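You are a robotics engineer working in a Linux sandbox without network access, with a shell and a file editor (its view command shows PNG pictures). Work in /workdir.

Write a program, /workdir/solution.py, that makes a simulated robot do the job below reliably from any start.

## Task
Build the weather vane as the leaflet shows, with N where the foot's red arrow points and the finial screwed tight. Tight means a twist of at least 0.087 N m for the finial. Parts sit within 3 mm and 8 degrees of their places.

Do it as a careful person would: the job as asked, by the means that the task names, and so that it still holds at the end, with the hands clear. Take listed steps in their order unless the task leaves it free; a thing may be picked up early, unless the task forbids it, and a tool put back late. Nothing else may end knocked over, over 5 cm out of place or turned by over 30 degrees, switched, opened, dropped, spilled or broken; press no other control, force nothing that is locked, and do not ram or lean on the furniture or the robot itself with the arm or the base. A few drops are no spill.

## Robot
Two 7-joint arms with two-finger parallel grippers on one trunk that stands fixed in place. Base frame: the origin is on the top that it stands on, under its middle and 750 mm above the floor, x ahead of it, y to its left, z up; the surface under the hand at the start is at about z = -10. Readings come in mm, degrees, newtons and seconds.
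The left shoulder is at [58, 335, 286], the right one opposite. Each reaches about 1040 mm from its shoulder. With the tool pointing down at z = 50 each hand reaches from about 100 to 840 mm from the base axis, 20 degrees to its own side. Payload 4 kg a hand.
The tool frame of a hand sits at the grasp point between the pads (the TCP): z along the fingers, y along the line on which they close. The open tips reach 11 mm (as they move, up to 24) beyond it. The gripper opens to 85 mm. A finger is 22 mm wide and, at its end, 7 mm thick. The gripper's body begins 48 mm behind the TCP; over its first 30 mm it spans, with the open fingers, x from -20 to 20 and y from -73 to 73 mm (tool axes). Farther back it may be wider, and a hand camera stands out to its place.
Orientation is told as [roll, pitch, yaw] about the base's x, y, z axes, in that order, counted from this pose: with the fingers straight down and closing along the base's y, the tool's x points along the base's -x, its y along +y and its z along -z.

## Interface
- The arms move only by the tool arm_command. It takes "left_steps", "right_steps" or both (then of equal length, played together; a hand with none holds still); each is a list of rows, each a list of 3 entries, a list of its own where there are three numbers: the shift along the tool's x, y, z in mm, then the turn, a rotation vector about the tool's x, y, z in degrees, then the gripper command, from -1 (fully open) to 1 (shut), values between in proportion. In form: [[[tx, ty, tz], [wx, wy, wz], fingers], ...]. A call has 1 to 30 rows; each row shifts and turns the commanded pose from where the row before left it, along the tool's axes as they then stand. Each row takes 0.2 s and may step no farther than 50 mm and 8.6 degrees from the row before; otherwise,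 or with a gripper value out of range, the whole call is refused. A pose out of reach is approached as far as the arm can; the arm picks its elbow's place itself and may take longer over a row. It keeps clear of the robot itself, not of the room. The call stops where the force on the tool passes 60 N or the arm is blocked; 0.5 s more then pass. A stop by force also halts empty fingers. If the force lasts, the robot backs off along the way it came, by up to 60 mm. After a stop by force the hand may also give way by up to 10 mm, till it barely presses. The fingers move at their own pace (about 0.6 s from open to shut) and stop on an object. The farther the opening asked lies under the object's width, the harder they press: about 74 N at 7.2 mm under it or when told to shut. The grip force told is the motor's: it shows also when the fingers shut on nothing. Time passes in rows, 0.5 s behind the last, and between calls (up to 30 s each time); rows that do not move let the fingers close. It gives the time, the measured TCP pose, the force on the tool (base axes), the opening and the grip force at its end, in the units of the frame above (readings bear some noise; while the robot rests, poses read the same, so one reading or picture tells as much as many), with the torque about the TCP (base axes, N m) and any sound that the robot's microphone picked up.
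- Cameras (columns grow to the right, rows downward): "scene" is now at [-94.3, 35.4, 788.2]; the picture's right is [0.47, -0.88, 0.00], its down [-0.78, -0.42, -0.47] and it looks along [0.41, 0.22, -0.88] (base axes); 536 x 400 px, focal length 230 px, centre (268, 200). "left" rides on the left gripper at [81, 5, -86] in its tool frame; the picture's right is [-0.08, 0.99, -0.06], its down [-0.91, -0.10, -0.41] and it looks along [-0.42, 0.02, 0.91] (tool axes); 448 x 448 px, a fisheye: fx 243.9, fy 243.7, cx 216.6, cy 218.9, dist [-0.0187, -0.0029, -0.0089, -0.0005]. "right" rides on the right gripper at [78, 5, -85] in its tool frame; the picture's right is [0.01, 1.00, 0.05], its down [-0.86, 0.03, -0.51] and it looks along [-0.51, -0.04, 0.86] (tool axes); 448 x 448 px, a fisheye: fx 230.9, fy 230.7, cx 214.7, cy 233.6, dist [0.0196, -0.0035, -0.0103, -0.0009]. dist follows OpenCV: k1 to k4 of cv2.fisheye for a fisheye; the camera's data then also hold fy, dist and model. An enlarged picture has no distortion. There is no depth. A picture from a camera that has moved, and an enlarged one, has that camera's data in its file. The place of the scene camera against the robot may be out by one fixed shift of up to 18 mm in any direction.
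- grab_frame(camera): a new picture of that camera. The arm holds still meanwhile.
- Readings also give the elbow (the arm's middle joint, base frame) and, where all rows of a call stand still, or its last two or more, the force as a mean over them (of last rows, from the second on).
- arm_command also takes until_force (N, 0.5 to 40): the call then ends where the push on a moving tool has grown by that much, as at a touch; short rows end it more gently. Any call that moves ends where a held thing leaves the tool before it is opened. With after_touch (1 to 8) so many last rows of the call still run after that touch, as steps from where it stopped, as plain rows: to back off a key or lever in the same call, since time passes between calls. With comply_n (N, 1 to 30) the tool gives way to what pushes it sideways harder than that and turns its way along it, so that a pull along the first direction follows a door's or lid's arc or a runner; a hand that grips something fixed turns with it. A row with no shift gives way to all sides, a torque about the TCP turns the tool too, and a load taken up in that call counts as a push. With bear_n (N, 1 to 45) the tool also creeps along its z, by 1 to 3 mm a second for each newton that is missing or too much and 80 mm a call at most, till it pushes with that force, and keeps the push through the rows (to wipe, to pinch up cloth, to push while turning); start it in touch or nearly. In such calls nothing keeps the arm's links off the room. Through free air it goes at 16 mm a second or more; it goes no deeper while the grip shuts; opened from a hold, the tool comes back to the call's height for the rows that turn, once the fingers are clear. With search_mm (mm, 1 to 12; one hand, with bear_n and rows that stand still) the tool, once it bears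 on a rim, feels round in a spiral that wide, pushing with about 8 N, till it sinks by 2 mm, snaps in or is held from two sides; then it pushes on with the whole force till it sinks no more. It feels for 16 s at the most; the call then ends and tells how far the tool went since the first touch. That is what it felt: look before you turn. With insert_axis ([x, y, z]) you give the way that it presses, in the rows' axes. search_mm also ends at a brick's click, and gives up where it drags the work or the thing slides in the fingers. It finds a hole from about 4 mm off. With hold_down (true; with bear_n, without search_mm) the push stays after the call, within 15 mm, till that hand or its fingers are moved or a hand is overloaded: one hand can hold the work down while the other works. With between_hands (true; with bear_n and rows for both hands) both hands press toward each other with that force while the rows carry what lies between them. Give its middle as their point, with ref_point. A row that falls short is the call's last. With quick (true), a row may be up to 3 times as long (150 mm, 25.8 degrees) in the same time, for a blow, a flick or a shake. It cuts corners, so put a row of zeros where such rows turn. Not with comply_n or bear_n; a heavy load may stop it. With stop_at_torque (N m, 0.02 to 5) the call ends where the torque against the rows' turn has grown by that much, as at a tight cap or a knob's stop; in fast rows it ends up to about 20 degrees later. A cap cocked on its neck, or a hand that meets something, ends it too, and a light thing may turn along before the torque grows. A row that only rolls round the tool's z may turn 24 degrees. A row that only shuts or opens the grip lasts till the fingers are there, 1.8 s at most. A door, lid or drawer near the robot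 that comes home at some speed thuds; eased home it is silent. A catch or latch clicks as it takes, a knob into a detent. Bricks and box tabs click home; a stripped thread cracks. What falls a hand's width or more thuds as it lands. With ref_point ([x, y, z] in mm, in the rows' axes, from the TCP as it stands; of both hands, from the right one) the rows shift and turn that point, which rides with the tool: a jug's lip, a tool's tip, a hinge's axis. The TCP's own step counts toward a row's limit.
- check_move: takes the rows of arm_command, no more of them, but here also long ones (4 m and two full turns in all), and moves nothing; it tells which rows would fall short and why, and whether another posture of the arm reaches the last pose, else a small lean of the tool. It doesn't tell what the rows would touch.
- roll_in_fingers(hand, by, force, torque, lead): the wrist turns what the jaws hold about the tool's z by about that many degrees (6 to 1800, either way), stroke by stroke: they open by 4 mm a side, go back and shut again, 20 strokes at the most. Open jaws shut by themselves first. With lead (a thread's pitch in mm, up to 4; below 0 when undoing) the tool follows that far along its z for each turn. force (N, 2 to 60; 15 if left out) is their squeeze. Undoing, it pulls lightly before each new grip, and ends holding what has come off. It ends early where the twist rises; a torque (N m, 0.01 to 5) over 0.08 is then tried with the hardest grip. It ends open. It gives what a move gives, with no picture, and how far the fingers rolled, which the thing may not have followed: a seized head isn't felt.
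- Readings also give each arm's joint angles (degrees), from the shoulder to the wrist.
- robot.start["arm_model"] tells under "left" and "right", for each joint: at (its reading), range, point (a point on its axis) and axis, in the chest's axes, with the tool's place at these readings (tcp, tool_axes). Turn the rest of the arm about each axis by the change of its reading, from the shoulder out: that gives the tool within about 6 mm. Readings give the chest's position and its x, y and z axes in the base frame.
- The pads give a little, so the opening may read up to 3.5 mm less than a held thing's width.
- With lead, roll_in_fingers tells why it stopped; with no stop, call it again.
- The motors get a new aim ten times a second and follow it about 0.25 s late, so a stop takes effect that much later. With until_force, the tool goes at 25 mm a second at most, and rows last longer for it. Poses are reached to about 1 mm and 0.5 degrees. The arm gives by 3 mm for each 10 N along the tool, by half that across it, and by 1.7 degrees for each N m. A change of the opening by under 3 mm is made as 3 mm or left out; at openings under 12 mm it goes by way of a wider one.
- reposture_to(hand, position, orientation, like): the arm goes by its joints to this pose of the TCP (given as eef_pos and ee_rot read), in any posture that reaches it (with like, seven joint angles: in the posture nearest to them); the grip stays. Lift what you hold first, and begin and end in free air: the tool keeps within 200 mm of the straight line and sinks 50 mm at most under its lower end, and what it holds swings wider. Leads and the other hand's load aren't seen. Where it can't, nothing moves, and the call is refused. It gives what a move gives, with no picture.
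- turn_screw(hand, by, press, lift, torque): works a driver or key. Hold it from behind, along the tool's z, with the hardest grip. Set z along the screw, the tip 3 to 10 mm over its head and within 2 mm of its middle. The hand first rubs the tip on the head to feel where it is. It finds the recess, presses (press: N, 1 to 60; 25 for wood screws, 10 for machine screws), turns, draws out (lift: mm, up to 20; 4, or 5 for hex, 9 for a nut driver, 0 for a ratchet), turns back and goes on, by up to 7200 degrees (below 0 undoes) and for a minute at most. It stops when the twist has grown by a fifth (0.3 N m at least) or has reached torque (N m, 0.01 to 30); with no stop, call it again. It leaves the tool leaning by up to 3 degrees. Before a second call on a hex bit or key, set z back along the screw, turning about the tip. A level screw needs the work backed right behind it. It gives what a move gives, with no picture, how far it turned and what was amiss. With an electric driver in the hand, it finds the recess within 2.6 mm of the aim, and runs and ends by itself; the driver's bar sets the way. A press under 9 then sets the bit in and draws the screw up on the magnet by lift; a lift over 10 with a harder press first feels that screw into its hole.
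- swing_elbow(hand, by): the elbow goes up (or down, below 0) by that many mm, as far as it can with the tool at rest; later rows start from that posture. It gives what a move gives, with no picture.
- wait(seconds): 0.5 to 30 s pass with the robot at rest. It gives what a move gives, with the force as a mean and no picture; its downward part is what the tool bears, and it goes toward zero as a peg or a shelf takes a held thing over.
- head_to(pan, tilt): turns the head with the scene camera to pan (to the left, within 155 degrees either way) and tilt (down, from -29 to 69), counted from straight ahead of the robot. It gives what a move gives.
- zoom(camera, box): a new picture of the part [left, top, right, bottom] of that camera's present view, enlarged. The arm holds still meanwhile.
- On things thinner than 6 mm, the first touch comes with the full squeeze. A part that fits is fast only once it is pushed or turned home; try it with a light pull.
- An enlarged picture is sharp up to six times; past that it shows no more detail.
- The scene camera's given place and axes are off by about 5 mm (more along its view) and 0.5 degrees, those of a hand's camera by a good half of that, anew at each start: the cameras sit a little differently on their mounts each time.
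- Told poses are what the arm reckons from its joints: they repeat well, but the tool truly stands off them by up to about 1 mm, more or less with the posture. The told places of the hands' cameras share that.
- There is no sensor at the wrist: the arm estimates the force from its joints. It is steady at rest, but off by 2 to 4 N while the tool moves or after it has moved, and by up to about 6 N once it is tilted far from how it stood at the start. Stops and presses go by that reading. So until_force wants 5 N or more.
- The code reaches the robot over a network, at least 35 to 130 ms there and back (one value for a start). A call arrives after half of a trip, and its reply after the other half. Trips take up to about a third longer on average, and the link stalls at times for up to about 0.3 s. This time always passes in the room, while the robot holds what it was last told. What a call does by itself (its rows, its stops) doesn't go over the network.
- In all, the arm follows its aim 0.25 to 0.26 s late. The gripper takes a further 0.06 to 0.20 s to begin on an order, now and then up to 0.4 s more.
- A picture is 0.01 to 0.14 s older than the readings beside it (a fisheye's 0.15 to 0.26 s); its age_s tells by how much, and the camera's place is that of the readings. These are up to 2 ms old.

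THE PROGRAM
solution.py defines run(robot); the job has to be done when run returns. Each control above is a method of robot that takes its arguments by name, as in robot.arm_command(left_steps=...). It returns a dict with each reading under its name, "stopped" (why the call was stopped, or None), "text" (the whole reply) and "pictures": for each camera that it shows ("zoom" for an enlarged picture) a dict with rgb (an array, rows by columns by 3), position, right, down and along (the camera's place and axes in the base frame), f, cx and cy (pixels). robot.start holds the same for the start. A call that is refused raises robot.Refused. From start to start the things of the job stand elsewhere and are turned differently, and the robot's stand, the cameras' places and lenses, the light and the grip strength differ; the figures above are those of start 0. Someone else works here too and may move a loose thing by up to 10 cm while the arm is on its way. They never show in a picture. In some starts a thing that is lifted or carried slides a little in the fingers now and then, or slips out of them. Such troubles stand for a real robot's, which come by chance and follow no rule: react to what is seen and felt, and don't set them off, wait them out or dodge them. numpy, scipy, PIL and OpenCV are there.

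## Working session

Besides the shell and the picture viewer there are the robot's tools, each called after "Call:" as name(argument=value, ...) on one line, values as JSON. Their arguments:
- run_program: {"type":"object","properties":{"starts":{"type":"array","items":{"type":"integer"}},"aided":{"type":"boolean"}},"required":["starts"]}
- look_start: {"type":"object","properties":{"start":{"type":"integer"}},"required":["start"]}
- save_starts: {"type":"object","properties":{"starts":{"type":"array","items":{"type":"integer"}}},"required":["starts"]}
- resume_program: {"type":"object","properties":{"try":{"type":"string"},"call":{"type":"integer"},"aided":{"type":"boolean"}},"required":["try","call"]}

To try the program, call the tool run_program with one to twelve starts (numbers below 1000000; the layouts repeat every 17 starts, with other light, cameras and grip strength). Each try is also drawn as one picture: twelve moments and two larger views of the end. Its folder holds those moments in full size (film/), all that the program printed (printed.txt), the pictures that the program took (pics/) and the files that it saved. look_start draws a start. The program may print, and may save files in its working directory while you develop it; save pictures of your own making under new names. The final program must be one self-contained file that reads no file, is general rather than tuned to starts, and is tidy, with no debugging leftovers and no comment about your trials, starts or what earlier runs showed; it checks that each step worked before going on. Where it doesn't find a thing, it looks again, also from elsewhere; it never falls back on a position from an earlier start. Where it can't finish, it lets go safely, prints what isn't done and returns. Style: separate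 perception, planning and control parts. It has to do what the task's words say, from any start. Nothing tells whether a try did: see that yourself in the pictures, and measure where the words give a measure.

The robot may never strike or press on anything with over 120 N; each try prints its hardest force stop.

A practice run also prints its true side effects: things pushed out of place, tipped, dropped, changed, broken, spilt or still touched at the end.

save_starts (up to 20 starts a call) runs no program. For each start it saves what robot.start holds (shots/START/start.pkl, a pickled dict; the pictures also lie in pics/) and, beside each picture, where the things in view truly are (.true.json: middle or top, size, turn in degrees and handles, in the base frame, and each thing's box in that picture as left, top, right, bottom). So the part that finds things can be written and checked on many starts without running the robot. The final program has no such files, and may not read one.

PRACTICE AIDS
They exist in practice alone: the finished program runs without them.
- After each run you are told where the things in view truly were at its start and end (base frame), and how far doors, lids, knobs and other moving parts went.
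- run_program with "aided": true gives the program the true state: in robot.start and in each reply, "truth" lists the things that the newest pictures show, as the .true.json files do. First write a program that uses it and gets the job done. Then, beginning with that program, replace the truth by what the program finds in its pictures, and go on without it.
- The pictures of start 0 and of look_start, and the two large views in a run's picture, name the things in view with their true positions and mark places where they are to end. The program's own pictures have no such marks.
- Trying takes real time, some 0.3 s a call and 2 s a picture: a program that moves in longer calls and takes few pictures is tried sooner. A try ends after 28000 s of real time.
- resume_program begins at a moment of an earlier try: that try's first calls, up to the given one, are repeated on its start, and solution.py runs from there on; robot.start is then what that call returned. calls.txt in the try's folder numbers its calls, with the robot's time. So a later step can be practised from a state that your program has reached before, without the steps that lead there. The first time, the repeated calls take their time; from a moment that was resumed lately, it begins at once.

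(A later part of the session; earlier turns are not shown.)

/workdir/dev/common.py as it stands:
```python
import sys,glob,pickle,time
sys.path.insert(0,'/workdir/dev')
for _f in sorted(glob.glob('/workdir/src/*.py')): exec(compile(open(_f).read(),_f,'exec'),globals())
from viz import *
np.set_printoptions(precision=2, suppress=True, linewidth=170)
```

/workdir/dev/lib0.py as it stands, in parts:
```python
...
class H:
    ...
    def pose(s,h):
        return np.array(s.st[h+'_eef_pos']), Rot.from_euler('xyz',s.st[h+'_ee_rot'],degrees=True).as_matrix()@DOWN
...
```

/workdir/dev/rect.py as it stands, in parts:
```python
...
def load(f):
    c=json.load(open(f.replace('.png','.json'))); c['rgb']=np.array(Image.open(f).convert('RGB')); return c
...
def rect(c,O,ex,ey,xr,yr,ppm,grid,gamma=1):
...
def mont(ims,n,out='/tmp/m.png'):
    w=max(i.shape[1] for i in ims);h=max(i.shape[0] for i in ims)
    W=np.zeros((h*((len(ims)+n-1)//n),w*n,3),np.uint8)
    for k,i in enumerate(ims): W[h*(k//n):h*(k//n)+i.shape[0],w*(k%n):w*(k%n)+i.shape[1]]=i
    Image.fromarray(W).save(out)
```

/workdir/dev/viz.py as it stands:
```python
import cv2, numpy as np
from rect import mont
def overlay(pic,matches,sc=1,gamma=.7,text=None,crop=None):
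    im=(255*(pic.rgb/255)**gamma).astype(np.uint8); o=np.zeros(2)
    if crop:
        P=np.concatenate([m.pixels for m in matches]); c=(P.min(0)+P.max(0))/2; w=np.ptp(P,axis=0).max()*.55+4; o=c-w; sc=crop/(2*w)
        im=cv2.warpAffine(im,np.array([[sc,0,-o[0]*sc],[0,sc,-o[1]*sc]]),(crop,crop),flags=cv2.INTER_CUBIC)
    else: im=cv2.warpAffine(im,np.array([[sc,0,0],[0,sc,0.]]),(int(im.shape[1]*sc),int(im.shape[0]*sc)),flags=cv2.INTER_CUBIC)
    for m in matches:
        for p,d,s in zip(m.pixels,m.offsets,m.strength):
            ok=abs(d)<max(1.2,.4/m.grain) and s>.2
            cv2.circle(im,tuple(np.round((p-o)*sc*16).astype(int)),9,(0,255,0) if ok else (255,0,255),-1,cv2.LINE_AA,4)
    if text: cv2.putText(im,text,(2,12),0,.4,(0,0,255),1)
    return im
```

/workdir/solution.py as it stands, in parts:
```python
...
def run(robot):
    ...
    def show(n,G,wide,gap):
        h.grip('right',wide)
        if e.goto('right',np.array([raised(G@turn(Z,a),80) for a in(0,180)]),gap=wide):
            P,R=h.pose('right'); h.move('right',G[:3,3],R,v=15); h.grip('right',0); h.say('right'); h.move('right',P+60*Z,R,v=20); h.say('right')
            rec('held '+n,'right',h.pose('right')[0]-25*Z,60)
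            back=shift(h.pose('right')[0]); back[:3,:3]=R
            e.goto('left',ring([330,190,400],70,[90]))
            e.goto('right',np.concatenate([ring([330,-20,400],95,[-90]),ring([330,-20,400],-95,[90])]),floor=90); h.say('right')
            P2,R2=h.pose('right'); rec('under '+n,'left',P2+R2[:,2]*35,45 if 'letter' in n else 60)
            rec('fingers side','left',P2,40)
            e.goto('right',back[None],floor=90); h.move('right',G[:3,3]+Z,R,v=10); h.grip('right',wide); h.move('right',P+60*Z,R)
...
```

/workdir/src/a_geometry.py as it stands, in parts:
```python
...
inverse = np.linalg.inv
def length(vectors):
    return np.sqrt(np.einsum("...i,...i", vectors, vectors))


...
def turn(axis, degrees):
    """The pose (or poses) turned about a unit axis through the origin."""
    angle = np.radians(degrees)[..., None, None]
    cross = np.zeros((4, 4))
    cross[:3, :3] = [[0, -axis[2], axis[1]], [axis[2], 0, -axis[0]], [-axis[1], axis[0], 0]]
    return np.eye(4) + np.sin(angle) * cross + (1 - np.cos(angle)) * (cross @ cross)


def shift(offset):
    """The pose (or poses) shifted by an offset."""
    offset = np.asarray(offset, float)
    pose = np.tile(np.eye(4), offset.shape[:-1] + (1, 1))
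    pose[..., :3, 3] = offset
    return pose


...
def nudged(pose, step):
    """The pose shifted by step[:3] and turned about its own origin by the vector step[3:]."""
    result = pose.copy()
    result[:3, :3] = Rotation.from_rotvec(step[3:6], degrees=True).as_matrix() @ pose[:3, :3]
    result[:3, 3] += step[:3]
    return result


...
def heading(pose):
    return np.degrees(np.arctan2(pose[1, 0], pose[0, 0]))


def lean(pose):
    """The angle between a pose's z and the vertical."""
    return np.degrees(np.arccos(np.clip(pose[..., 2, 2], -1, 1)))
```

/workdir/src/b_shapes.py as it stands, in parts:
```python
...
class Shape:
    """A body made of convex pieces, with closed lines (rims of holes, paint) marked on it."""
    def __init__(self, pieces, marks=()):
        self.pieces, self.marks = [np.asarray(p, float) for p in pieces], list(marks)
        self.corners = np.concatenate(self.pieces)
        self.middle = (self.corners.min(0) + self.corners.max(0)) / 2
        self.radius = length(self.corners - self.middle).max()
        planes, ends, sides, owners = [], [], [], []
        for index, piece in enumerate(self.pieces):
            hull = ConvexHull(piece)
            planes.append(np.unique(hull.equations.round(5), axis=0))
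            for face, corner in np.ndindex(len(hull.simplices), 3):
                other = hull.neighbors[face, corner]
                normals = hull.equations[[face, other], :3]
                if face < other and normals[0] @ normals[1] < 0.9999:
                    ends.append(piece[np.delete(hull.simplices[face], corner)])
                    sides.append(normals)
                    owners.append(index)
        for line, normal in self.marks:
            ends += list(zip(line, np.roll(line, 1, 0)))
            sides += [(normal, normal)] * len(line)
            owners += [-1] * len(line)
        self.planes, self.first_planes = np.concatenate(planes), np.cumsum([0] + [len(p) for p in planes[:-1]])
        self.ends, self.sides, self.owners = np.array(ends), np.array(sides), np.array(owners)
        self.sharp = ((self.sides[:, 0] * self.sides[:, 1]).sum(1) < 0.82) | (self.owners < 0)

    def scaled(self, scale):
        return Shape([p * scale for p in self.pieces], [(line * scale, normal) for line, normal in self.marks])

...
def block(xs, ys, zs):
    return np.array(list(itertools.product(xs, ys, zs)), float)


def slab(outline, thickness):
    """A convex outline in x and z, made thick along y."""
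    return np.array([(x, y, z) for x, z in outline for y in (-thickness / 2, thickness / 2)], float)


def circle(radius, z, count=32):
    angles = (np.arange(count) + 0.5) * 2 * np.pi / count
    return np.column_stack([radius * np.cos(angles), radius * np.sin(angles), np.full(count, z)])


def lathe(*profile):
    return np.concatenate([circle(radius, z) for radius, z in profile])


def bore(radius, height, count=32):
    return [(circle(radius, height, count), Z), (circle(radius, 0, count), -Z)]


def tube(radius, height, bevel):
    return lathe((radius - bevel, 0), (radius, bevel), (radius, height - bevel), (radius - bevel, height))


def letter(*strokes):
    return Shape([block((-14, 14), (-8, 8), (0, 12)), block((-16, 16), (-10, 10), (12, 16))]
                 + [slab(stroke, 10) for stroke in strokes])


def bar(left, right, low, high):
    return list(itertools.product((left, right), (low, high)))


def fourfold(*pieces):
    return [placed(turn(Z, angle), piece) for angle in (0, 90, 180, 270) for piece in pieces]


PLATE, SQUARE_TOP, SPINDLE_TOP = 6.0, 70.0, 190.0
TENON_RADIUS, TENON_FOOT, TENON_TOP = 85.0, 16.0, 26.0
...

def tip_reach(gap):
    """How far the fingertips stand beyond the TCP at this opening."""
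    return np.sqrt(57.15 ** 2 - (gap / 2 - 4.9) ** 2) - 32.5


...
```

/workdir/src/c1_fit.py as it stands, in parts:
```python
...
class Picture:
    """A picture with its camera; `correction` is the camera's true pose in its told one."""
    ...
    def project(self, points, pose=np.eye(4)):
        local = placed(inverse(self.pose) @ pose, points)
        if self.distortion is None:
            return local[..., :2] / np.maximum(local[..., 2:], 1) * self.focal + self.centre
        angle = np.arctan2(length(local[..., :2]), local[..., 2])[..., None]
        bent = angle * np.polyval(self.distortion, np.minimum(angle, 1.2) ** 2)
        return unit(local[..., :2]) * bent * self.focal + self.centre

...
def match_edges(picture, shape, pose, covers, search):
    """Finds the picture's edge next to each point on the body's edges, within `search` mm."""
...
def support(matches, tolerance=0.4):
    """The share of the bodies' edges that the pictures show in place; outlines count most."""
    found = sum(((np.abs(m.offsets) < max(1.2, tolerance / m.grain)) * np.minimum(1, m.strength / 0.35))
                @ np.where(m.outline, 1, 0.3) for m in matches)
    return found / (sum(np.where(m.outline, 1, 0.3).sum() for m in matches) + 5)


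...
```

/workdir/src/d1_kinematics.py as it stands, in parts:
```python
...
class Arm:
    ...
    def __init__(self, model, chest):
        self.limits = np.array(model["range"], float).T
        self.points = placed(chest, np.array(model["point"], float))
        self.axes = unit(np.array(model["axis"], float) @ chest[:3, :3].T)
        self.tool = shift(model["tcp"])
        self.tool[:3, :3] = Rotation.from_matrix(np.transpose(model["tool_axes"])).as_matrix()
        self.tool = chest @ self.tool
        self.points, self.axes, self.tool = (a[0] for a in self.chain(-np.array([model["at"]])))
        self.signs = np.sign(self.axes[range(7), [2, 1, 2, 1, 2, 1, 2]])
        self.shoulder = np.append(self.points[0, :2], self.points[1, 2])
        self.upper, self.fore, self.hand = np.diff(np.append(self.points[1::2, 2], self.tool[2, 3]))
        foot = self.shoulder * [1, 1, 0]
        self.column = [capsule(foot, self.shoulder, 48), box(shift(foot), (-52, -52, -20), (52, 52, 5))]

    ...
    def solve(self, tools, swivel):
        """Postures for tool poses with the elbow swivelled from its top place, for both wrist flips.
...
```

Call:
run_program(starts=[5], aided=true)

```text
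start 5: the program ran to its end; ended at 306 s after 168 calls; force stops 0; side effects: none; picture: runs/008_start5/film.png
truly, at the start (base frame, mm): rain cone middle [421.0, -93.0, 1.0], turned 51.0 degrees; short sleeve middle [216.0, 366.0, 2.0], turned -63.0 degrees; compass cross middle [285.0, 94.0, 4.0], turned 28.0 degrees; copper ball middle [91.0, -40.0, 6.0], turned 134.0 degrees; long sleeve middle [312.0, 284.0, 12.0], turned -77.0 degrees; bearing ring middle [92.0, 242.0, -4.0], turned -60.0 degrees; fish vane middle [501.0, -460.0, 15.0], turned 33.0 degrees; north letter middle [187.0, -358.0, 20.0], turned 144.0 degrees; east letter middle [282.0, -352.0, 20.0], turned -130.0 degrees; south letter middle [362.0, -630.0, 20.0], turned 9.0 degrees; west letter middle [422.0, -258.0, 20.0], turned 133.0 degrees; finial middle [225.0, -465.0, 2.0], turned -135.0 degrees; leaflet middle [630.0, 7.0, 124.0], turned -74.0 degrees
truly, at the end (base frame, mm): rain cone middle [421.0, -93.0, 1.0], turned 51.0 degrees; short sleeve middle [216.0, 366.0, 2.0], turned -63.0 degrees; compass cross middle [286.0, 94.0, 4.0], turned 28.0 degrees; copper ball middle [91.0, -40.0, 6.0], turned 134.0 degrees; long sleeve middle [312.0, 284.0, 12.0], turned -77.0 degrees; bearing ring middle [92.0, 242.0, -4.0], turned -60.0 degrees; fish vane middle [501.0, -460.0, 15.0], turned 33.0 degrees; north letter middle [187.0, -358.0, 20.0], turned 144.0 degrees; east letter middle [282.0, -352.0, 20.0], turned -130.0 degrees; south letter middle [363.0, -630.0, 20.0], turned 9.0 degrees; west letter middle [422.0, -258.0, 20.0], turned 133.0 degrees; finial middle [225.0, -465.0, 2.0], turned -135.0 degrees; leaflet middle [630.0, 7.0, 124.0],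 turned -74.0 degrees
one
right t 237.8 pos [ 362.1 -630.    50.6] err None q [-45.3, 36.9, -0.2, 109.6, -0.1, 33.5, 54.4] F [1.2, -0.5, -0.3] gap 8.4 62.0 None
right t 239.8 pos [ 361.9 -629.8  189.8] err (array([-0.1,  0.4,  0.4]), np.float64(0.14)) q [-45.3, 22.9, -0.3, 100.7, -0.2, 56.4, 53.9] F [0.2, 0.6, -3.1] gap 8.4 61.5 None
right t 239.8 pos [ 361.9 -629.8  189.8] err None q [-45.3, 22.9, -0.3, 100.7, -0.2, 56.4, 53.9] F [0.2, 0.6, -3.1] gap 8.4 61.5 None
left plan 0.0 real 4.7 sim 5.5 1 dq [-1.1 -0.1 -1.2  0.   0.1 -0.2 -0.4] None
right plan 0.0 real 10.5 sim 9.9 2 dq [-0.7 -0.1 -1.  -0.2  0.  -0.4 -0.3] None
right t 255.2 pos [329.6 -20.  400.3] err None q [-0.5, 23.7, -0.9, 137.6, -91.7, 94.3, -18.8] F [3.3, -0.9, -3.9] gap 8.4 62.2 None
right plan 0.0 real 8.6 sim 8.6 1 dq [ 1.1  0.1  1.4 -0.1 -0.4  0.2  0.4] None
right t 267.2 pos [ 362.4 -630.1   50.9] err (array([ 0.4, -0.1, -0.1]), np.float64(0.25)) q [-44.7, 36.9, 0.8, 109.6, -1.5, 33.6, 55.4] F [0.6, -1.3, 0.0] gap 8.4 62.2 None
right t 270.0 pos [ 361.6 -630.9  189.9] err (array([-0.4, -0.7,  0.5]), np.float64(0.42)) q [-44.2, 23.0, 1.3, 100.5, -0.6, 56.6, 54.1] F [0.3, -0.6, 0.3] gap 39.6 0.1 None
left plan 0.0 real 2.0 sim 3.6 1 dq [ 1.1 -0.1  0.9  0.1  0.1 -0.1 -0. ] None
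right plan 0.0 real 4.0 sim 7.7 3 dq [-0.8  0.2 -1.3 -0.2  1.1  0.1 -0.8] None
right t 283.9 pos [311.7 108.1  18.8] err (array([ 0.2,  0. , -0.2]), np.float64(0.1)) q [58.7, 47.1, -2.1, 94.0, 2.6, 39.0, 146.0] F [-1.0, -0.5, 1.1] gap 39.6 0.1 None
right t 285.3 pos [311.7 108.   18.9] err None q [58.7, 47.1, -2.1, 94.0, 2.6, 39.0, 146.0] F [-0.2, -0.2, 1.5] gap 12.8 61.7 None
right t 287.3 pos [311.  107.7 158.2] err (array([-0.6, -0.7, -0.3]), np.float64(0.2)) q [59.0, 34.3, -1.8, 87.5, 1.4, 58.0, 146.8] F [0.0, -1.3, -5.8] gap 12.8 61.8 None
right t 287.3 pos [311.  107.7 158.2] err None q [59.0, 34.3, -1.8, 87.5, 1.4, 58.0, 146.8] F [0.0, -1.3, -5.8] gap 12.8 61.8 None
unreachable
right plan 0.0 real 5.2 sim 6.6 2 dq [ 0.9  0.2  1.  -0.  -0.1  0.5 -0. ] None
right t 293.9 pos [330.2 -19.8 399.6] err None q [1.1, 23.9, 1.1, 137.7, -91.8, 95.2, 161.4] F [3.1, -2.3, -6.9] gap 12.8 61.8 None
unreachable
right t 303.6 pos [313.2 108.7  20.5] err (array([1.7, 0.6, 0.5]), np.float64(0.22)) q [62.9, 46.9, 5.0, 94.0, -5.8, 39.4, 153.0] F [1.0, -1.5, -4.7] gap 12.8 61.8 None
right t 306.4 pos [310.9 108.1 158.7] err (array([-0.7, -0.3,  0.2]), np.float64(0.1)) q [64.0, 34.3, 6.3, 87.5, -4.1, 58.4, 151.3] F [0.6, -1.1, -1.6] gap 40.4 0.1 None
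```

```bash
cd /workdir && grep -A1 touch runs/008_start5/printed.txt | grep -v '^--' | cut -c1-150; cp runs/008_start5/views.pkl dev/views5b.pkl; python3 - <<'E'
import sys,pickle,glob; sys.path.insert(0,'dev')
from rect import *
L,T=pickle.load(open('dev/views5b.pkl','rb'))
print(' '.join(f"{i}:{l['name']}" for i,l in enumerate(L)))
ims=[cv2.resize(l['pic']['rgb'][:,68:468],(300,300),interpolation=cv2.INTER_AREA) for l in L[1:7]]
sel=[i for i,l in enumerate(L) if l['name'].split()[0] in('held','under','cross') or l['name']=='fingers side']
tips=[i for i,l in enumerate(L) if l['name'] in('tip','shoulder')]
for i in [7,9]+tips[4:6]+tips[8:10]+sel[:2]+sel[3:5]+sel[-8:]:
    im=cv2.resize(L[i]['pic']['rgb'],(300,300),interpolation=cv2.INTER_AREA); im=(255*(im/255)**.6).astype(np.uint8); cv2.putText(im,str(i),(2,14),0,.5,(255,0,0),1); ims.append(im)
mont(ims,6)
E
```

```text
touch 85 0 [129.9, -640.1, 1.0] [-0.1, -2.0, 0.7] stopped in row 21 (right hand): the force on the tool changed by as much as was asked; the commanded
[129.9, -640.1, 1.1] [0.0, -2.0, 0.6]
touch 54 0 [129.8, -640.1, 10.3] [1.0, -0.2, 0.7] stopped in row 17 (right hand): the force on the tool changed by as much as was asked; the commanded
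[129.8, -640.1, 10.3] [0.8, -0.1, 0.2]
touch 29 0 [129.8, -640.4, 14.1] [0.0, -1.1, 0.3] stopped in row 15 (right hand): the force on the tool changed by as much as was asked; the commanded
[129.8, -640.3, 14.1] [-0.1, -1.2, -0.2]
touch 15 0 [130.0, -640.3, 14.5] [0.9, -0.9, -0.1] stopped in row 16 (right hand): the force on the tool changed by as much as was asked; the commande
[130.0, -640.2, 14.5] [0.8, -0.7, -0.7]
touch 54 55 [129.5, -640.3, 10.8] [1.9, -0.5, 3.0] stopped in row 18 (right hand): the force on the tool changed by as much as was asked; the commande
[129.6, -640.3, 10.8] [2.0, -0.6, 2.5]
touch 29 55 [130.2, -639.7, 12.6] [0.4, 2.1, 5.3] stopped in row 16 (right hand): the force on the tool changed by as much as was asked; the commanded
[130.2, -639.7, 12.6] [0.3, 2.2, 5.1]
touch 29 30 [129.5, -640.4, 16.2] [0.4, -1.1, 0.9] stopped in row 15 (right hand): the force on the tool changed by as much as was asked; the commande
[129.7, -640.3, 16.2] [0.5, -1.0, 0.7]
touch 29 -40 [130.6, -640.3, 15.4] [0.9, -2.8, 0.2] stopped in row 14 (right hand): the force on the tool changed by as much as was asked; the command
[130.6, -640.3, 15.4] [0.9, -2.7, 0.0]
0:leaf 1:leaf 2:leaf 3:leaf 4:leaf 5:leaf 6:leaf 7:fingers 8:fingers 9:fingers 10:fingers 11:fingers 12:fingers 13:foot 14:tip 15:shoulder 16:plate 17:foot 18:tip 19:shoulder 20:plate 21:foot 22:tip 23:shoulder 24:plate 25:foot 26:tip 27:shoulder 28:plate 29:foot 30:tip 31:shoulder 32:plate 33:foot 34:tip 35:shoulder 36:plate 37:foot 38:tip 39:shoulder 40:plate 41:cross 42:cross 43:cross 44:cross 45:cross 46:cross 47:cross 48:cross 49:held south letter 50:under south letter 51:fingers side 52:held compass cross 53:under compass cross 54:fingers side
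```

View /tmp/m.png

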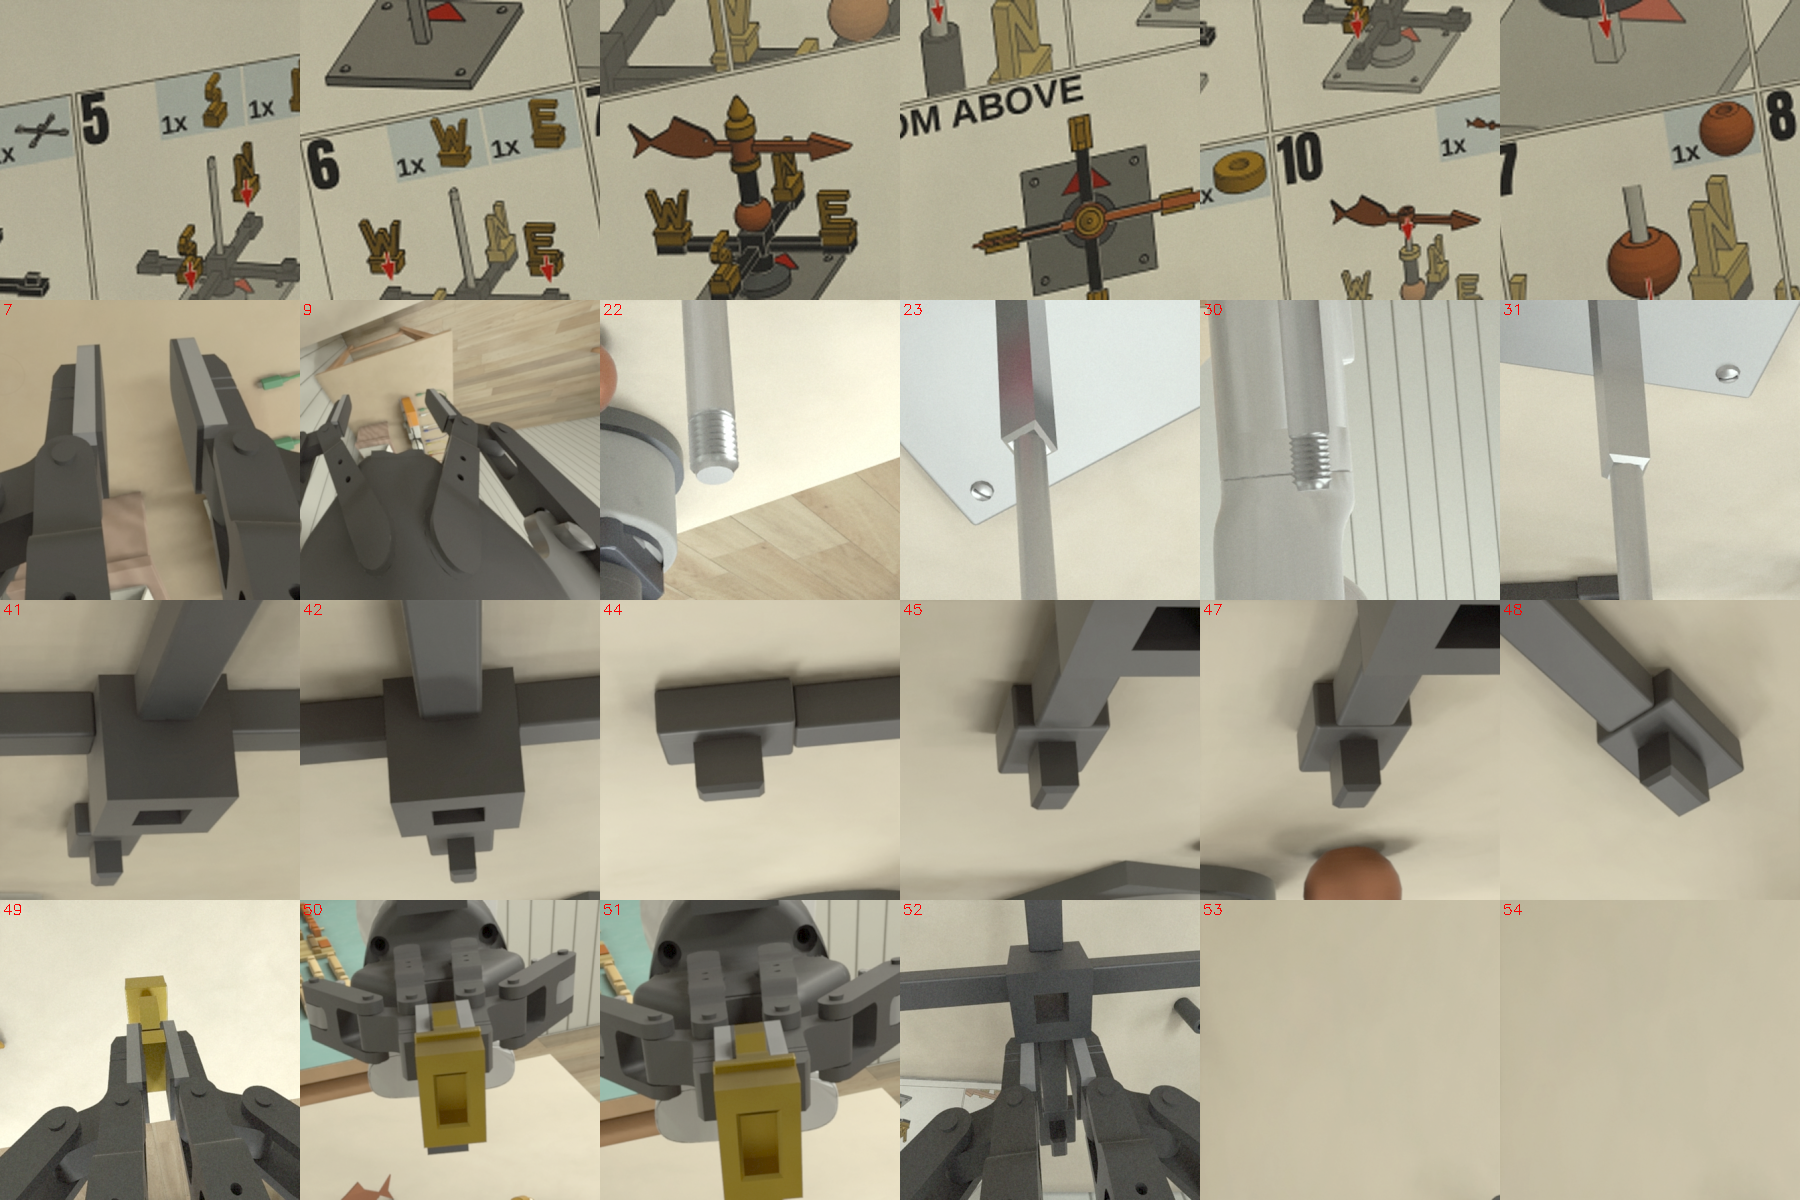

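```bash
cd /workdir && cat > dev/bundle.py <<'E'
import sys; sys.path.insert(0,'/workdir/dev')
from common import *
La,T=pickle.load(open('dev/views5.pkl','rb')); Lb,_=pickle.load(open('dev/views5b.pkl','rb')); k=1.069
P=dict(bx=14.5,by=9,bz=13,cx=16,cy=10,cz=16.5,th=8,
 plate=6,pw=60,pb=1,sq=4.5,sqtop=72,top=196,rod=4,a0=26,a1=54,aw=19,
 hub=13,hubz=26,aw2=6,az0=0,az1=10,e0=71,e1=99,ew=10,ez1=10,t0=78,t1=92,tw=3.5,tz=21,hole=7,
 cr=26,ch=8.5,cr2=13,cH=20,cb=8,
 f1=15,f2=16,fr2=13,fn=7,fz3=19,fr4=9.7,fz4=24,fr5=9.2,fz5=28,fr6=1.3,fb=4.5,
 r1=.8,rb=5.3,s1=.8,sb=8.3,l1=.8,lb=5.3,bb=5.3,hz=26,rz0=8,rz1=16,ax=70,at=10,ax1=110,ah=26)
def build(n,P):
    g=type('P',(),P)
    if n in 'NESW':
        st=SHAPES[n].pieces[2:]
        return Shape([block((-g.bx,g.bx),(-g.by,g.by),(0,g.bz)),block((-g.cx,g.cx),(-g.cy,g.cy),(g.bz,g.cz))]+[np.column_stack([s[:,0],np.sign(s[:,1])*g.th/2,s[:,2]]) for s in st])
    if n=='foot':
        w=g.pw-g.pb
        return Shape([np.concatenate([block((-g.pw,g.pw),(-g.pw,g.pw),(0,g.plate-g.pb)),block((-w,w),(-w,w),(g.plate,))]),block((-g.sq,g.sq),(-g.sq,g.sq),(g.plate,g.sqtop)),lathe((g.rod,g.sqtop),(g.rod,g.top-1),(g.rod-1,g.top))],[(np.array([(-g.aw,g.a0,g.plate),(g.aw,g.a0,g.plate),(0,g.a1,g.plate)]),Z)])
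    if n=='compass cross':
        return Shape([block((-g.hub,g.hub),(-g.hub,g.hub),(0,g.hubz))]+fourfold(block((g.hub,g.e0),(-g.aw2,g.aw2),(g.az0,g.az1)),block((g.e0,g.e1),(-g.ew,g.ew),(g.az0,g.ez1)),
          np.concatenate([block((g.t0,g.t1),(-g.tw,g.tw),(g.ez1,g.tz-1)),block((g.t0+1,g.t1-1),(1-g.tw,g.tw-1),(g.tz,))])),bore(g.hole,g.hubz,4))
    if n=='rain cone': return Shape([lathe((g.cr,0),(g.cr,g.ch),(g.cr2,g.cH))],bore(g.cb,g.cH))
    if n=='finial': return Shape([lathe((13,0),(14,1),(14,g.f1),(g.fr2,g.f2),(g.fn,g.fz3)),lathe((g.fn,g.fz3),(g.fr4,g.fz4),(g.fr5,g.fz5),(g.fr6,42))],[(circle(g.fb,0),-Z)])
    if n=='bearing ring': return Shape([tube(14,10,g.r1)],bore(g.rb,10))
    if n=='short sleeve': return Shape([tube(13,22,g.s1)],bore(g.sb,22))
    if n=='long sleeve': return Shape([tube(9,40,g.l1)],bore(g.lb,40))
    if n=='copper ball': return Shape(SHAPES[n].pieces,bore(g.bb,30))
    if n=='fish vane': return Shape([tube(11,g.hz,.8),block((-30,g.ax),(-4,4),(g.rz0,g.rz1)),slab([(g.ax,0),(g.ax,g.ah),(g.ax1,g.ah/2)],g.at)]+SHAPES[n].pieces[3:],bore(5.3,g.hz))
V=[]
for l in La[:42]:
    n=' '.join(l['name'].split()[:-1]) or 'foot'; V.append((n[0].upper() if 'letter' in n else n,l))
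for l in Lb[13:49]: V.append(('compass cross' if l['name']=='cross' else 'foot',l))
names=sorted({n for n,l in V}); pose={}
for n in names:
    t=[t for m,t in T.items() if m==n or ('letter' in m and m[0].upper()==n)]
    if n=='foot': pose[n]=shift([304,-172,-10])@turn(Z,-77)
    elif n=='finial': pose[n]=shift(t[0]['centre'])@turn(Z,-132)@turn(Y,109)@shift(-21*k*Z)
    else: pose[n]=shift(t[0]['centre'][:2]+[-10])@turn(Z,t[0]['yaw'])
corr={'left':np.zeros(6),'right':np.zeros(6)}
keyof=lambda l:tuple(np.round(l['pose'][0]/5))
off={keyof(l):np.zeros(3) for n,l in V}
pn=list(P); P0=dict(P)
verts=lambda s:np.concatenate([s.corners]+[m[0] for m in s.marks])
idx={};c=0
for key,w in [(h,6) for h in corr]+[(n,6) for n in names]+[(o,3) for o in off]+[('P',len(pn))]: idx[key]=np.arange(c,c+w); c+=w
for it,search in enumerate((8,8,6,5,4,3,3,2,2,1.5,1.2,1,.8,.8,.8)):
    H=np.zeros((c,c)); b=np.zeros(c); sh={}; dv={}; res=[]
    for n in names:
        s0=build(n,P); sh[n]=s0.scaled(k)
        if it==0: globals().setdefault('DV',{})[n]=np.array([(verts(build(n,{**P,p:P[p]+.01}))-verts(s0))*k/.01 for p in pn])
    for n,l in V:
        pic=Picture(l['pic'],nudged(np.eye(4),corr[l['hand']])); s=sh[n]; T0=shift(off[keyof(l)])@pose[n]
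        m=match_edges(pic,s,T0,(),search); res.append((pic,m))
        if len(m.points)<3: continue
        J=np.zeros((len(m.points),c)); f=lambda px:((px-m.pixels)*m.normals).sum(-1)*m.grain/.01
        for j,e in enumerate(np.eye(6)*.01):
            J[:,idx[n][j]]=f(pic.project(m.points,nudged(T0,e)))
            J[:,idx[l['hand']][j]]=f(pic.project(m.points,pic.pose@inverse(pic.told@nudged(np.eye(4),corr[l['hand']]+e))@T0))
        J[:,idx[keyof(l)]]=J[:,idx[n][:3]]
        A=s.ends[:,0];D=s.ends[:,1]-A; t=np.clip(((m.points[:,None]-A)*D).sum(2)/(D*D).sum(1),0,1); e=length(m.points[:,None]-A-t[...,None]*D).argmin(1); t=t[np.arange(len(e)),e][:,None]
        vs=verts(s); i0=length(A[e][:,None]-vs).argmin(1); i1=length(s.ends[e,1][:,None]-vs).argmin(1)
        J[:,idx['P']]=f(pic.project(m.points+.01*(DV[n][:,i0]*(1-t)+DV[n][:,i1]*t),T0)).T
        r=m.offsets*m.grain; w=m.strength/(0.5+2*m.grain)**2/(1+(r/max(search/2.5,m.grain))**2)**2
        H+=J.T*w@J; b+=J.T*w@r
    def prior(i,s,v): H[i,i]+=1/np.asarray(s,float)**2; b[i]-=v/np.asarray(s,float)**2
    for h in corr: prior(idx[h],[2.5]*3+[.3]*3,corr[h])
    for o in off: prior(idx[o],.05 if it<4 else .3,off[o])
    for n in names: prior(idx[n],[5,5,5,3,3,3] if n=='finial' else [5,5,.1,1e-3,1e-3,3],np.array([0,0,0 if n=='finial' else pose[n][2,3]+10,0,0,0]))
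    prior(idx['P'],.01 if it<3 else 1.5,np.array([P[p]-P0[p] for p in pn]))
    d=np.linalg.solve(H,b)
    for h in corr: corr[h]+=d[idx[h]]
    for o in off: off[o]+=d[idx[o]]
    for n in names: pose[n]=nudged(pose[n],d[idx[n]])
    for p,x in zip(pn,d[idx['P']]): P[p]+=x
print(corr); print(' '.join(f'{p}={v:.2f}' for p,v in P.items()))
print('offsets rms',np.std(list(off.values()),0),np.abs(list(off.values())).max(0))
for n in names: print(n,pose[n][:3,3],round(heading(pose[n]),1),round(lean(pose[n]),1),[round(float(support([r[1]])),2) for (a,l),r in zip(V,res) if a==n])
pickle.dump((corr,pose),open('dev/bundle5.pkl','wb'))
mont([overlay(res[i][0],[res[i][1]],crop=380,text=str(i),gamma=.6) for i in map(int,sys.argv[1:])],4)
E
time python3 dev/bundle.py 3 9 12 15 53 59 73 77
```

```text
{'left': array([-2.07, -0.18, -3.16,  0.04, -0.02, -0.1 ]), 'right': array([-0.39, -0.83,  4.23, -0.27,  0.29, -0.22])}
bx=13.99 by=9.89 bz=12.34 cx=15.87 cy=9.84 cz=16.11 th=8.02 plate=7.90 pw=59.25 pb=0.03 sq=5.00 sqtop=73.02 top=194.34 rod=3.98 a0=29.78 a1=57.92 aw=24.21 hub=13.05 hubz=26.17 aw2=5.67 az0=0.31 az1=9.93 e0=71.24 e1=98.90 ew=9.77 ez1=9.84 t0=78.05 t1=92.07 tw=3.99 tz=21.03 hole=7.62 cr=26.11 ch=8.91 cr2=13.06 cH=19.92 cb=7.62 f1=13.34 f2=14.79 fr2=12.25 fn=7.01 fz3=18.06 fr4=9.71 fz4=24.79 fr5=8.81 fz5=27.69 fr6=2.02 fb=4.46 r1=-0.00 rb=4.62 s1=0.01 sb=7.37 l1=0.02 lb=4.51 bb=4.53 hz=25.89 rz0=9.32 rz1=16.16 ax=69.84 at=9.96 ax1=109.68 ah=25.96
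offsets rms [0.17 0.17 0.18] [0.63 0.36 0.45]
E [ 281.8  -351.25   -9.96] -129.9 0.0 [0.98, 0.98, 0.94]
N [ 186.45 -358.51   -9.99] 144.7 0.0 [0.98, 0.96, 0.98]
S [ 362.05 -628.83   -9.95] 9.4 0.0 [0.99, 0.98, 0.97]
W [ 421.82 -257.79   -9.96] 133.3 0.0 [0.94, 0.98, 0.97]
bearing ring [ 92.5  242.16  -9.99] -63.8 0.0 [0.9, 0.81]
compass cross [285.35  94.35  -9.97] 28.4 0.0 [0.91, 0.9, 0.93, 0.93, 0.92, 0.98, 0.89, 0.97, 0.94, 0.97]
copper ball [ 91.72 -40.11  -9.97] 137.3 0.0 [0.96, 0.92, 0.97]
finial [ 239.69 -449.1     8.67] 32.9 109.6 [0.93, 0.92, 0.94]
fish vane [ 501.82 -458.78   -9.98] 33.2 0.0 [0.88, 0.9, 0.91]
foot [ 305.23 -167.86  -10.  ] -76.2 0.0 [0.93, 0.94, 0.91, 0.76, 0.93, 0.86, 0.88, 0.93, 0.82, 0.91, 0.97, 0.95, 0.9, 0.9, 0.98, 0.85, 0.87, 0.83, 0.98, 0.79, 0.94, 0.86, 0.99, 0.85, 0.79, 0.81, 0.98, 0.81, 0.84, 0.84, 0.97, 0.93, 0.71, 0.94, 0.97, 0.94]
long sleeve [312.   284.18 -10.  ] -78.8 0.0 [0.94, 0.82, 0.92]
rain cone [422.04 -92.52 -10.05] 55.6 0.0 [0.95, 0.93, 0.96]
short sleeve [215.65 366.42 -10.01] -63.1 0.0 [0.83, 0.79, 0.9]
real	0m21.228s
user	0m37.330s
sys	0m0.987s
```

View /tmp/m.png

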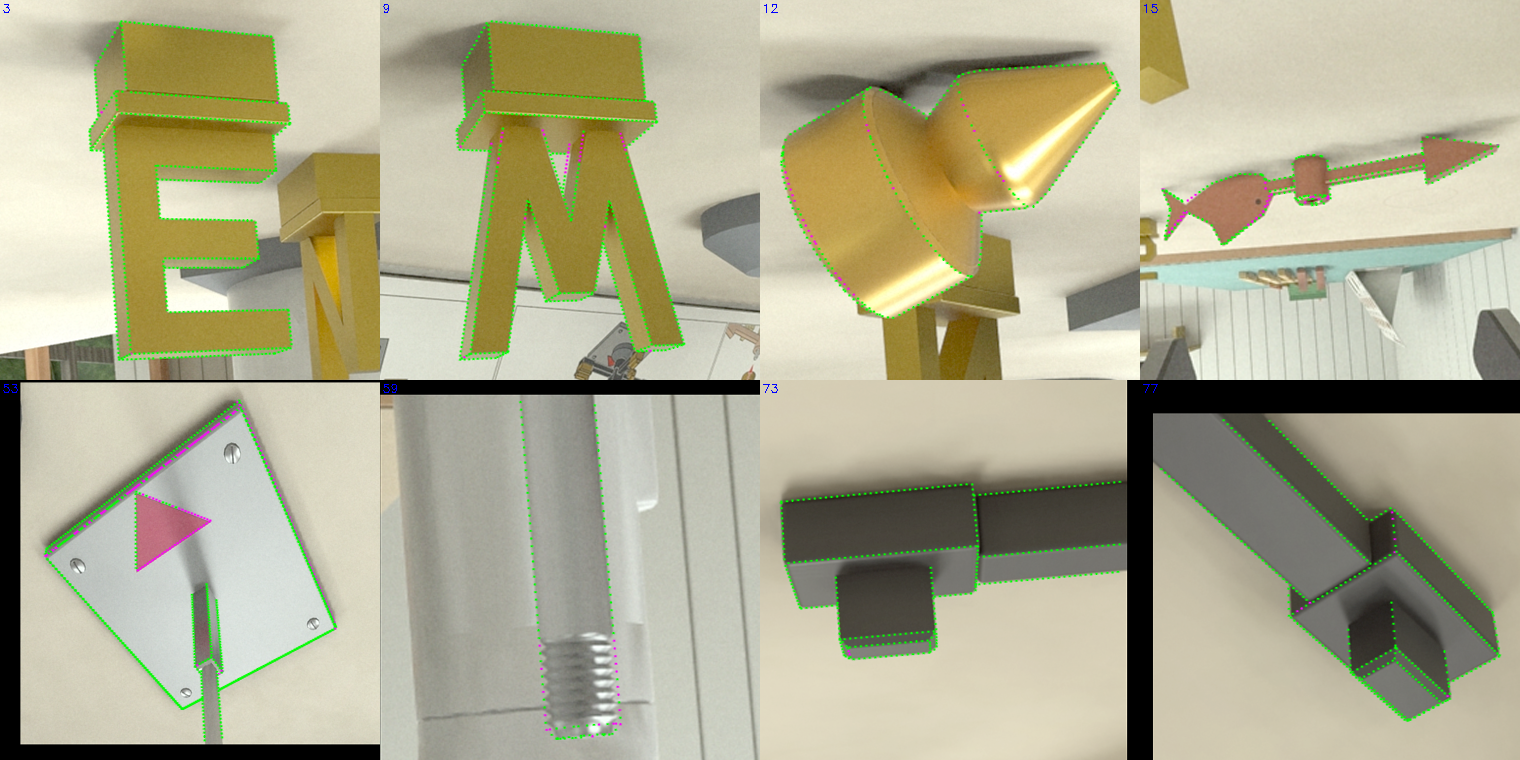

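```bash
cd /workdir && python3 - <<'E'
s=open('src/b_shapes.py').read()
s=s.replace('.sum(1) < 0.82) |','.sum(1) < 0.5) |')
s=s.replace('''block((-14, 14), (-8, 8), (0, 12)), block((-16, 16), (-10, 10), (12, 16))]
                 + [slab(stroke, 10) for''','''block((-14, 14), (-9.9, 9.9), (0, 12.3)), block((-15.9, 15.9), (-9.9, 9.9), (12.3, 16))]
                 + [slab(stroke, 8) for''')
a=s.index('PLATE, SQUARE_TOP'); b=s.index('def tip_reach')
s=s[:a]+'''PLATE, SQUARE_TOP, THREAD_FOOT, SPINDLE_TOP = 8.0, 73.0, 184.0, 194.3
TENON_RADIUS, TENON_FOOT, TENON_TOP = 85.0, 10.0, 21.0
ARROW = np.array([(-24, 30, PLATE), (24, 30, PLATE), (0, 58, PLATE)])

# The kit at its nominal size; the size of the kit at hand is measured on its foot.
# The foot's y points north. A letter reads along its x.
SHAPES = {
    "foot": Shape([np.concatenate([block((-60, 60), (-60, 60), (1.3, PLATE - 1.3)),
                                   block((-58.7, 58.7), (-58.7, 58.7), (0, PLATE))]),
                   block((-5, 5), (-5, 5), (PLATE, SQUARE_TOP)), lathe((4, SQUARE_TOP), (4, THREAD_FOOT)),
                   lathe((3.7, THREAD_FOOT), (3.7, SPINDLE_TOP - 1.3), (2.9, SPINDLE_TOP))], [(ARROW, Z)]),
    "arrow": Shape([np.concatenate([ARROW, ARROW - 0.1 * Z])]),
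    "rain cone": Shape([lathe((26, 0), (26, 9), (13, 20))], bore(7.6, 20) + [(circle(13, 20), Z)]),
    "short sleeve": Shape([tube(13, 22)], bore(7.5, 22)),
    "compass cross": Shape([block((-13, 13), (-13, 13), (0, 26))] + fourfold(
        block((13, 71.2), (-5.8, 5.8), (0.2, TENON_FOOT)), block((71.2, 98.9), (-9.8, 9.8), (0.2, TENON_FOOT)),
        np.concatenate([block((78, 92), (-4, 4), (TENON_FOOT, TENON_TOP - 1)),
                        block((79, 91), (-3, 3), (TENON_TOP,))])), bore(7.6, 26, 4)),
    "N": letter(bar(-16, -9, 16, 56), bar(9, 16, 16, 56), [(-9, 44), (-9, 56), (9, 28), (9, 16)]),
    "E": letter(bar(-15, -8, 16, 56), bar(-8, 15, 16, 23), bar(-8, 10, 32.5, 39.5), bar(-8, 15, 49, 56)),
    "S": letter(*[[(s * x, 36 + s * z) for x, z in stroke] for s in (1, -1) for stroke in (
        [(-15, 13), (-9, 20), (15, 20), (15, 13)], bar(-15, -8, 3.5, 13))],
        [(-15, 39.5), (9, 39.5), (15, 32.5), (-9, 32.5)]),
    "W": letter(*[[(s * x, z) for x, z in stroke] for s in (1, -1) for stroke in (
        [(5, 16), (12, 16), (20, 56), (13.5, 56)], [(0, 33), (5, 16), (7.76, 29), (3.3, 46), (0, 46)])]),
    "copper ball": Shape([lathe(*[(np.sqrt(18 ** 2 - z ** 2), z + 15) for z in np.linspace(-15, 15, 9)])],
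                         bore(4.55, 30) + bore(9.95, 30)),
    "long sleeve": Shape([tube(9, 40)], bore(4.55, 40)),
    "bearing ring": Shape([tube(14, 10)], bore(4.55, 10)),
    "fish vane": Shape([tube(11, 26), block((-30, 70), (-3.6, 3.6), (9.3, 16.5)),
                        slab([(70, 0), (70, 26), (110, 13)], 10),
                        slab([(-94, 13), (-72, 3), (-50, 0), (-34, 3), (-26, 14), (-34, 29), (-74, 30), (-94, 19)], 2),
                        slab([(-74, 30), (-66, 46), (-34, 29)], 2),
                        slab([(-94, 19), (-112, 36), (-106, 16), (-94, 16)], 2),
                        slab([(-94, 13), (-112, 0), (-106, 16), (-94, 16)], 2)], bore(4.55, 26)),
    "finial": Shape([lathe((13.2, 0), (14, 0.8), (14, 13.6), (7, 18)),
                     lathe((7, 18), (9.8, 25), (8.8, 27.7), (2, 42))], [(circle(4.4, 0), -Z)]),
}
LETTERS = ("N", "E", "S", "W")
TUBES = ("short sleeve", "copper ball", "long sleeve", "bearing ring")
ROUND = TUBES + ("rain cone", "finial")

# The leaflet's steps in their order: the part, what carries it, and its place on that.
STEPS = {
    "rain cone": ("foot", shift(8 * Z)),
    "short sleeve": ("foot", shift(28 * Z)),
    "compass cross": ("foot", shift(50 * Z)),
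    "S": ("compass cross", shift((0, -TENON_RADIUS, TENON_FOOT)) @ turn(Z, 90)),
    "N": ("compass cross", shift((0, TENON_RADIUS, TENON_FOOT)) @ turn(Z, 90)),
    "W": ("compass cross", shift((-TENON_RADIUS, 0, TENON_FOOT))),
    "E": ("compass cross", shift((TENON_RADIUS, 0, TENON_FOOT))),
    "copper ball": ("foot", shift(76 * Z)),
    "long sleeve": ("foot", shift(106 * Z)),
    "bearing ring": ("foot", shift(146 * Z)),
    "fish vane": ("foot", shift(156 * Z)),
    "finial": ("foot", shift(THREAD_FOOT * Z)),
}


def symmetries(name):
    """The turns that leave a part as it was."""
    stride = 15 if name in ROUND else {"compass cross": 90, "W": 180}.get(name, 360)
    return turn(Z, np.arange(0, 360, stride))


def resting_turns(name):
    """The ways in which a part can lie on the table, upright first."""
    if name in LETTERS:
        edge = {"N": 90, "W": 84}.get(name, 91)
        return [np.eye(4), turn(X, 98.5), turn(X, -98.5), turn(Y, edge), turn(Y, -edge), turn(X, 180)]
    if name in TUBES:
        return [np.eye(4), turn(Y, 90)]
    return [np.eye(4)] + {"finial": [turn(Y, 109)], "fish vane": [turn(X, 90), turn(X, -90)],
                          "rain cone": [turn(Y, 180), turn(Y, 90)], "compass cross": [turn(Y, 180)]}.get(name, [])


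'''+s[b:].replace('- 32.5','- 32.3')
s=s.replace('def tube(radius, height, bevel):','def tube(radius, height, bevel=0.7):')
open('src/b_shapes.py','w').write(s)
E
cat > /tmp/t2.py <<'E'
import sys; sys.path.insert(0,'/workdir/dev')
from common import *
import rect as R
La,T=pickle.load(open('dev/views5.pkl','rb')); Lb,_=pickle.load(open('dev/views5b.pkl','rb')); corr,pose=pickle.load(open('dev/bundle5.pkl','rb')); k=1.069
M=Shape([lathe((55,-10),(55,40)),block((-122,55),(-28,28),(75,97)),np.concatenate([block((-28,2),(-14,14),(97,)),block((-175,-145),(-14,14),(720,))])])
W=np.zeros((720,1500,3),np.uint8)
for j,i in enumerate((42,43,45,44)):
    pic=Picture(La[i]['pic'],nudged(np.eye(4),corr['left'])); m=match_edges(pic,M,np.eye(4),(),1)
    W[j//2*360:j//2*360+358,j%2*360:j%2*360+358]=overlay(pic,[m],.8,.5)
t=T['leaflet']; F=shift(t['centre'][:2]+[-10])@turn(Z,t['yaw'])@shift(-t['size'][1]/2*Y)@turn(X,-35)
im=R.rect(Lb[0]['pic'],F[:3,3],F[:3,0]*k,F[:3,2]*k,(-215,215),(-20,330),1.8,20); W[:im.shape[0],722:722+im.shape[1]]=im
mont([W],1)
E
python3 /tmp/t2.py
```

```text
(no output)
```

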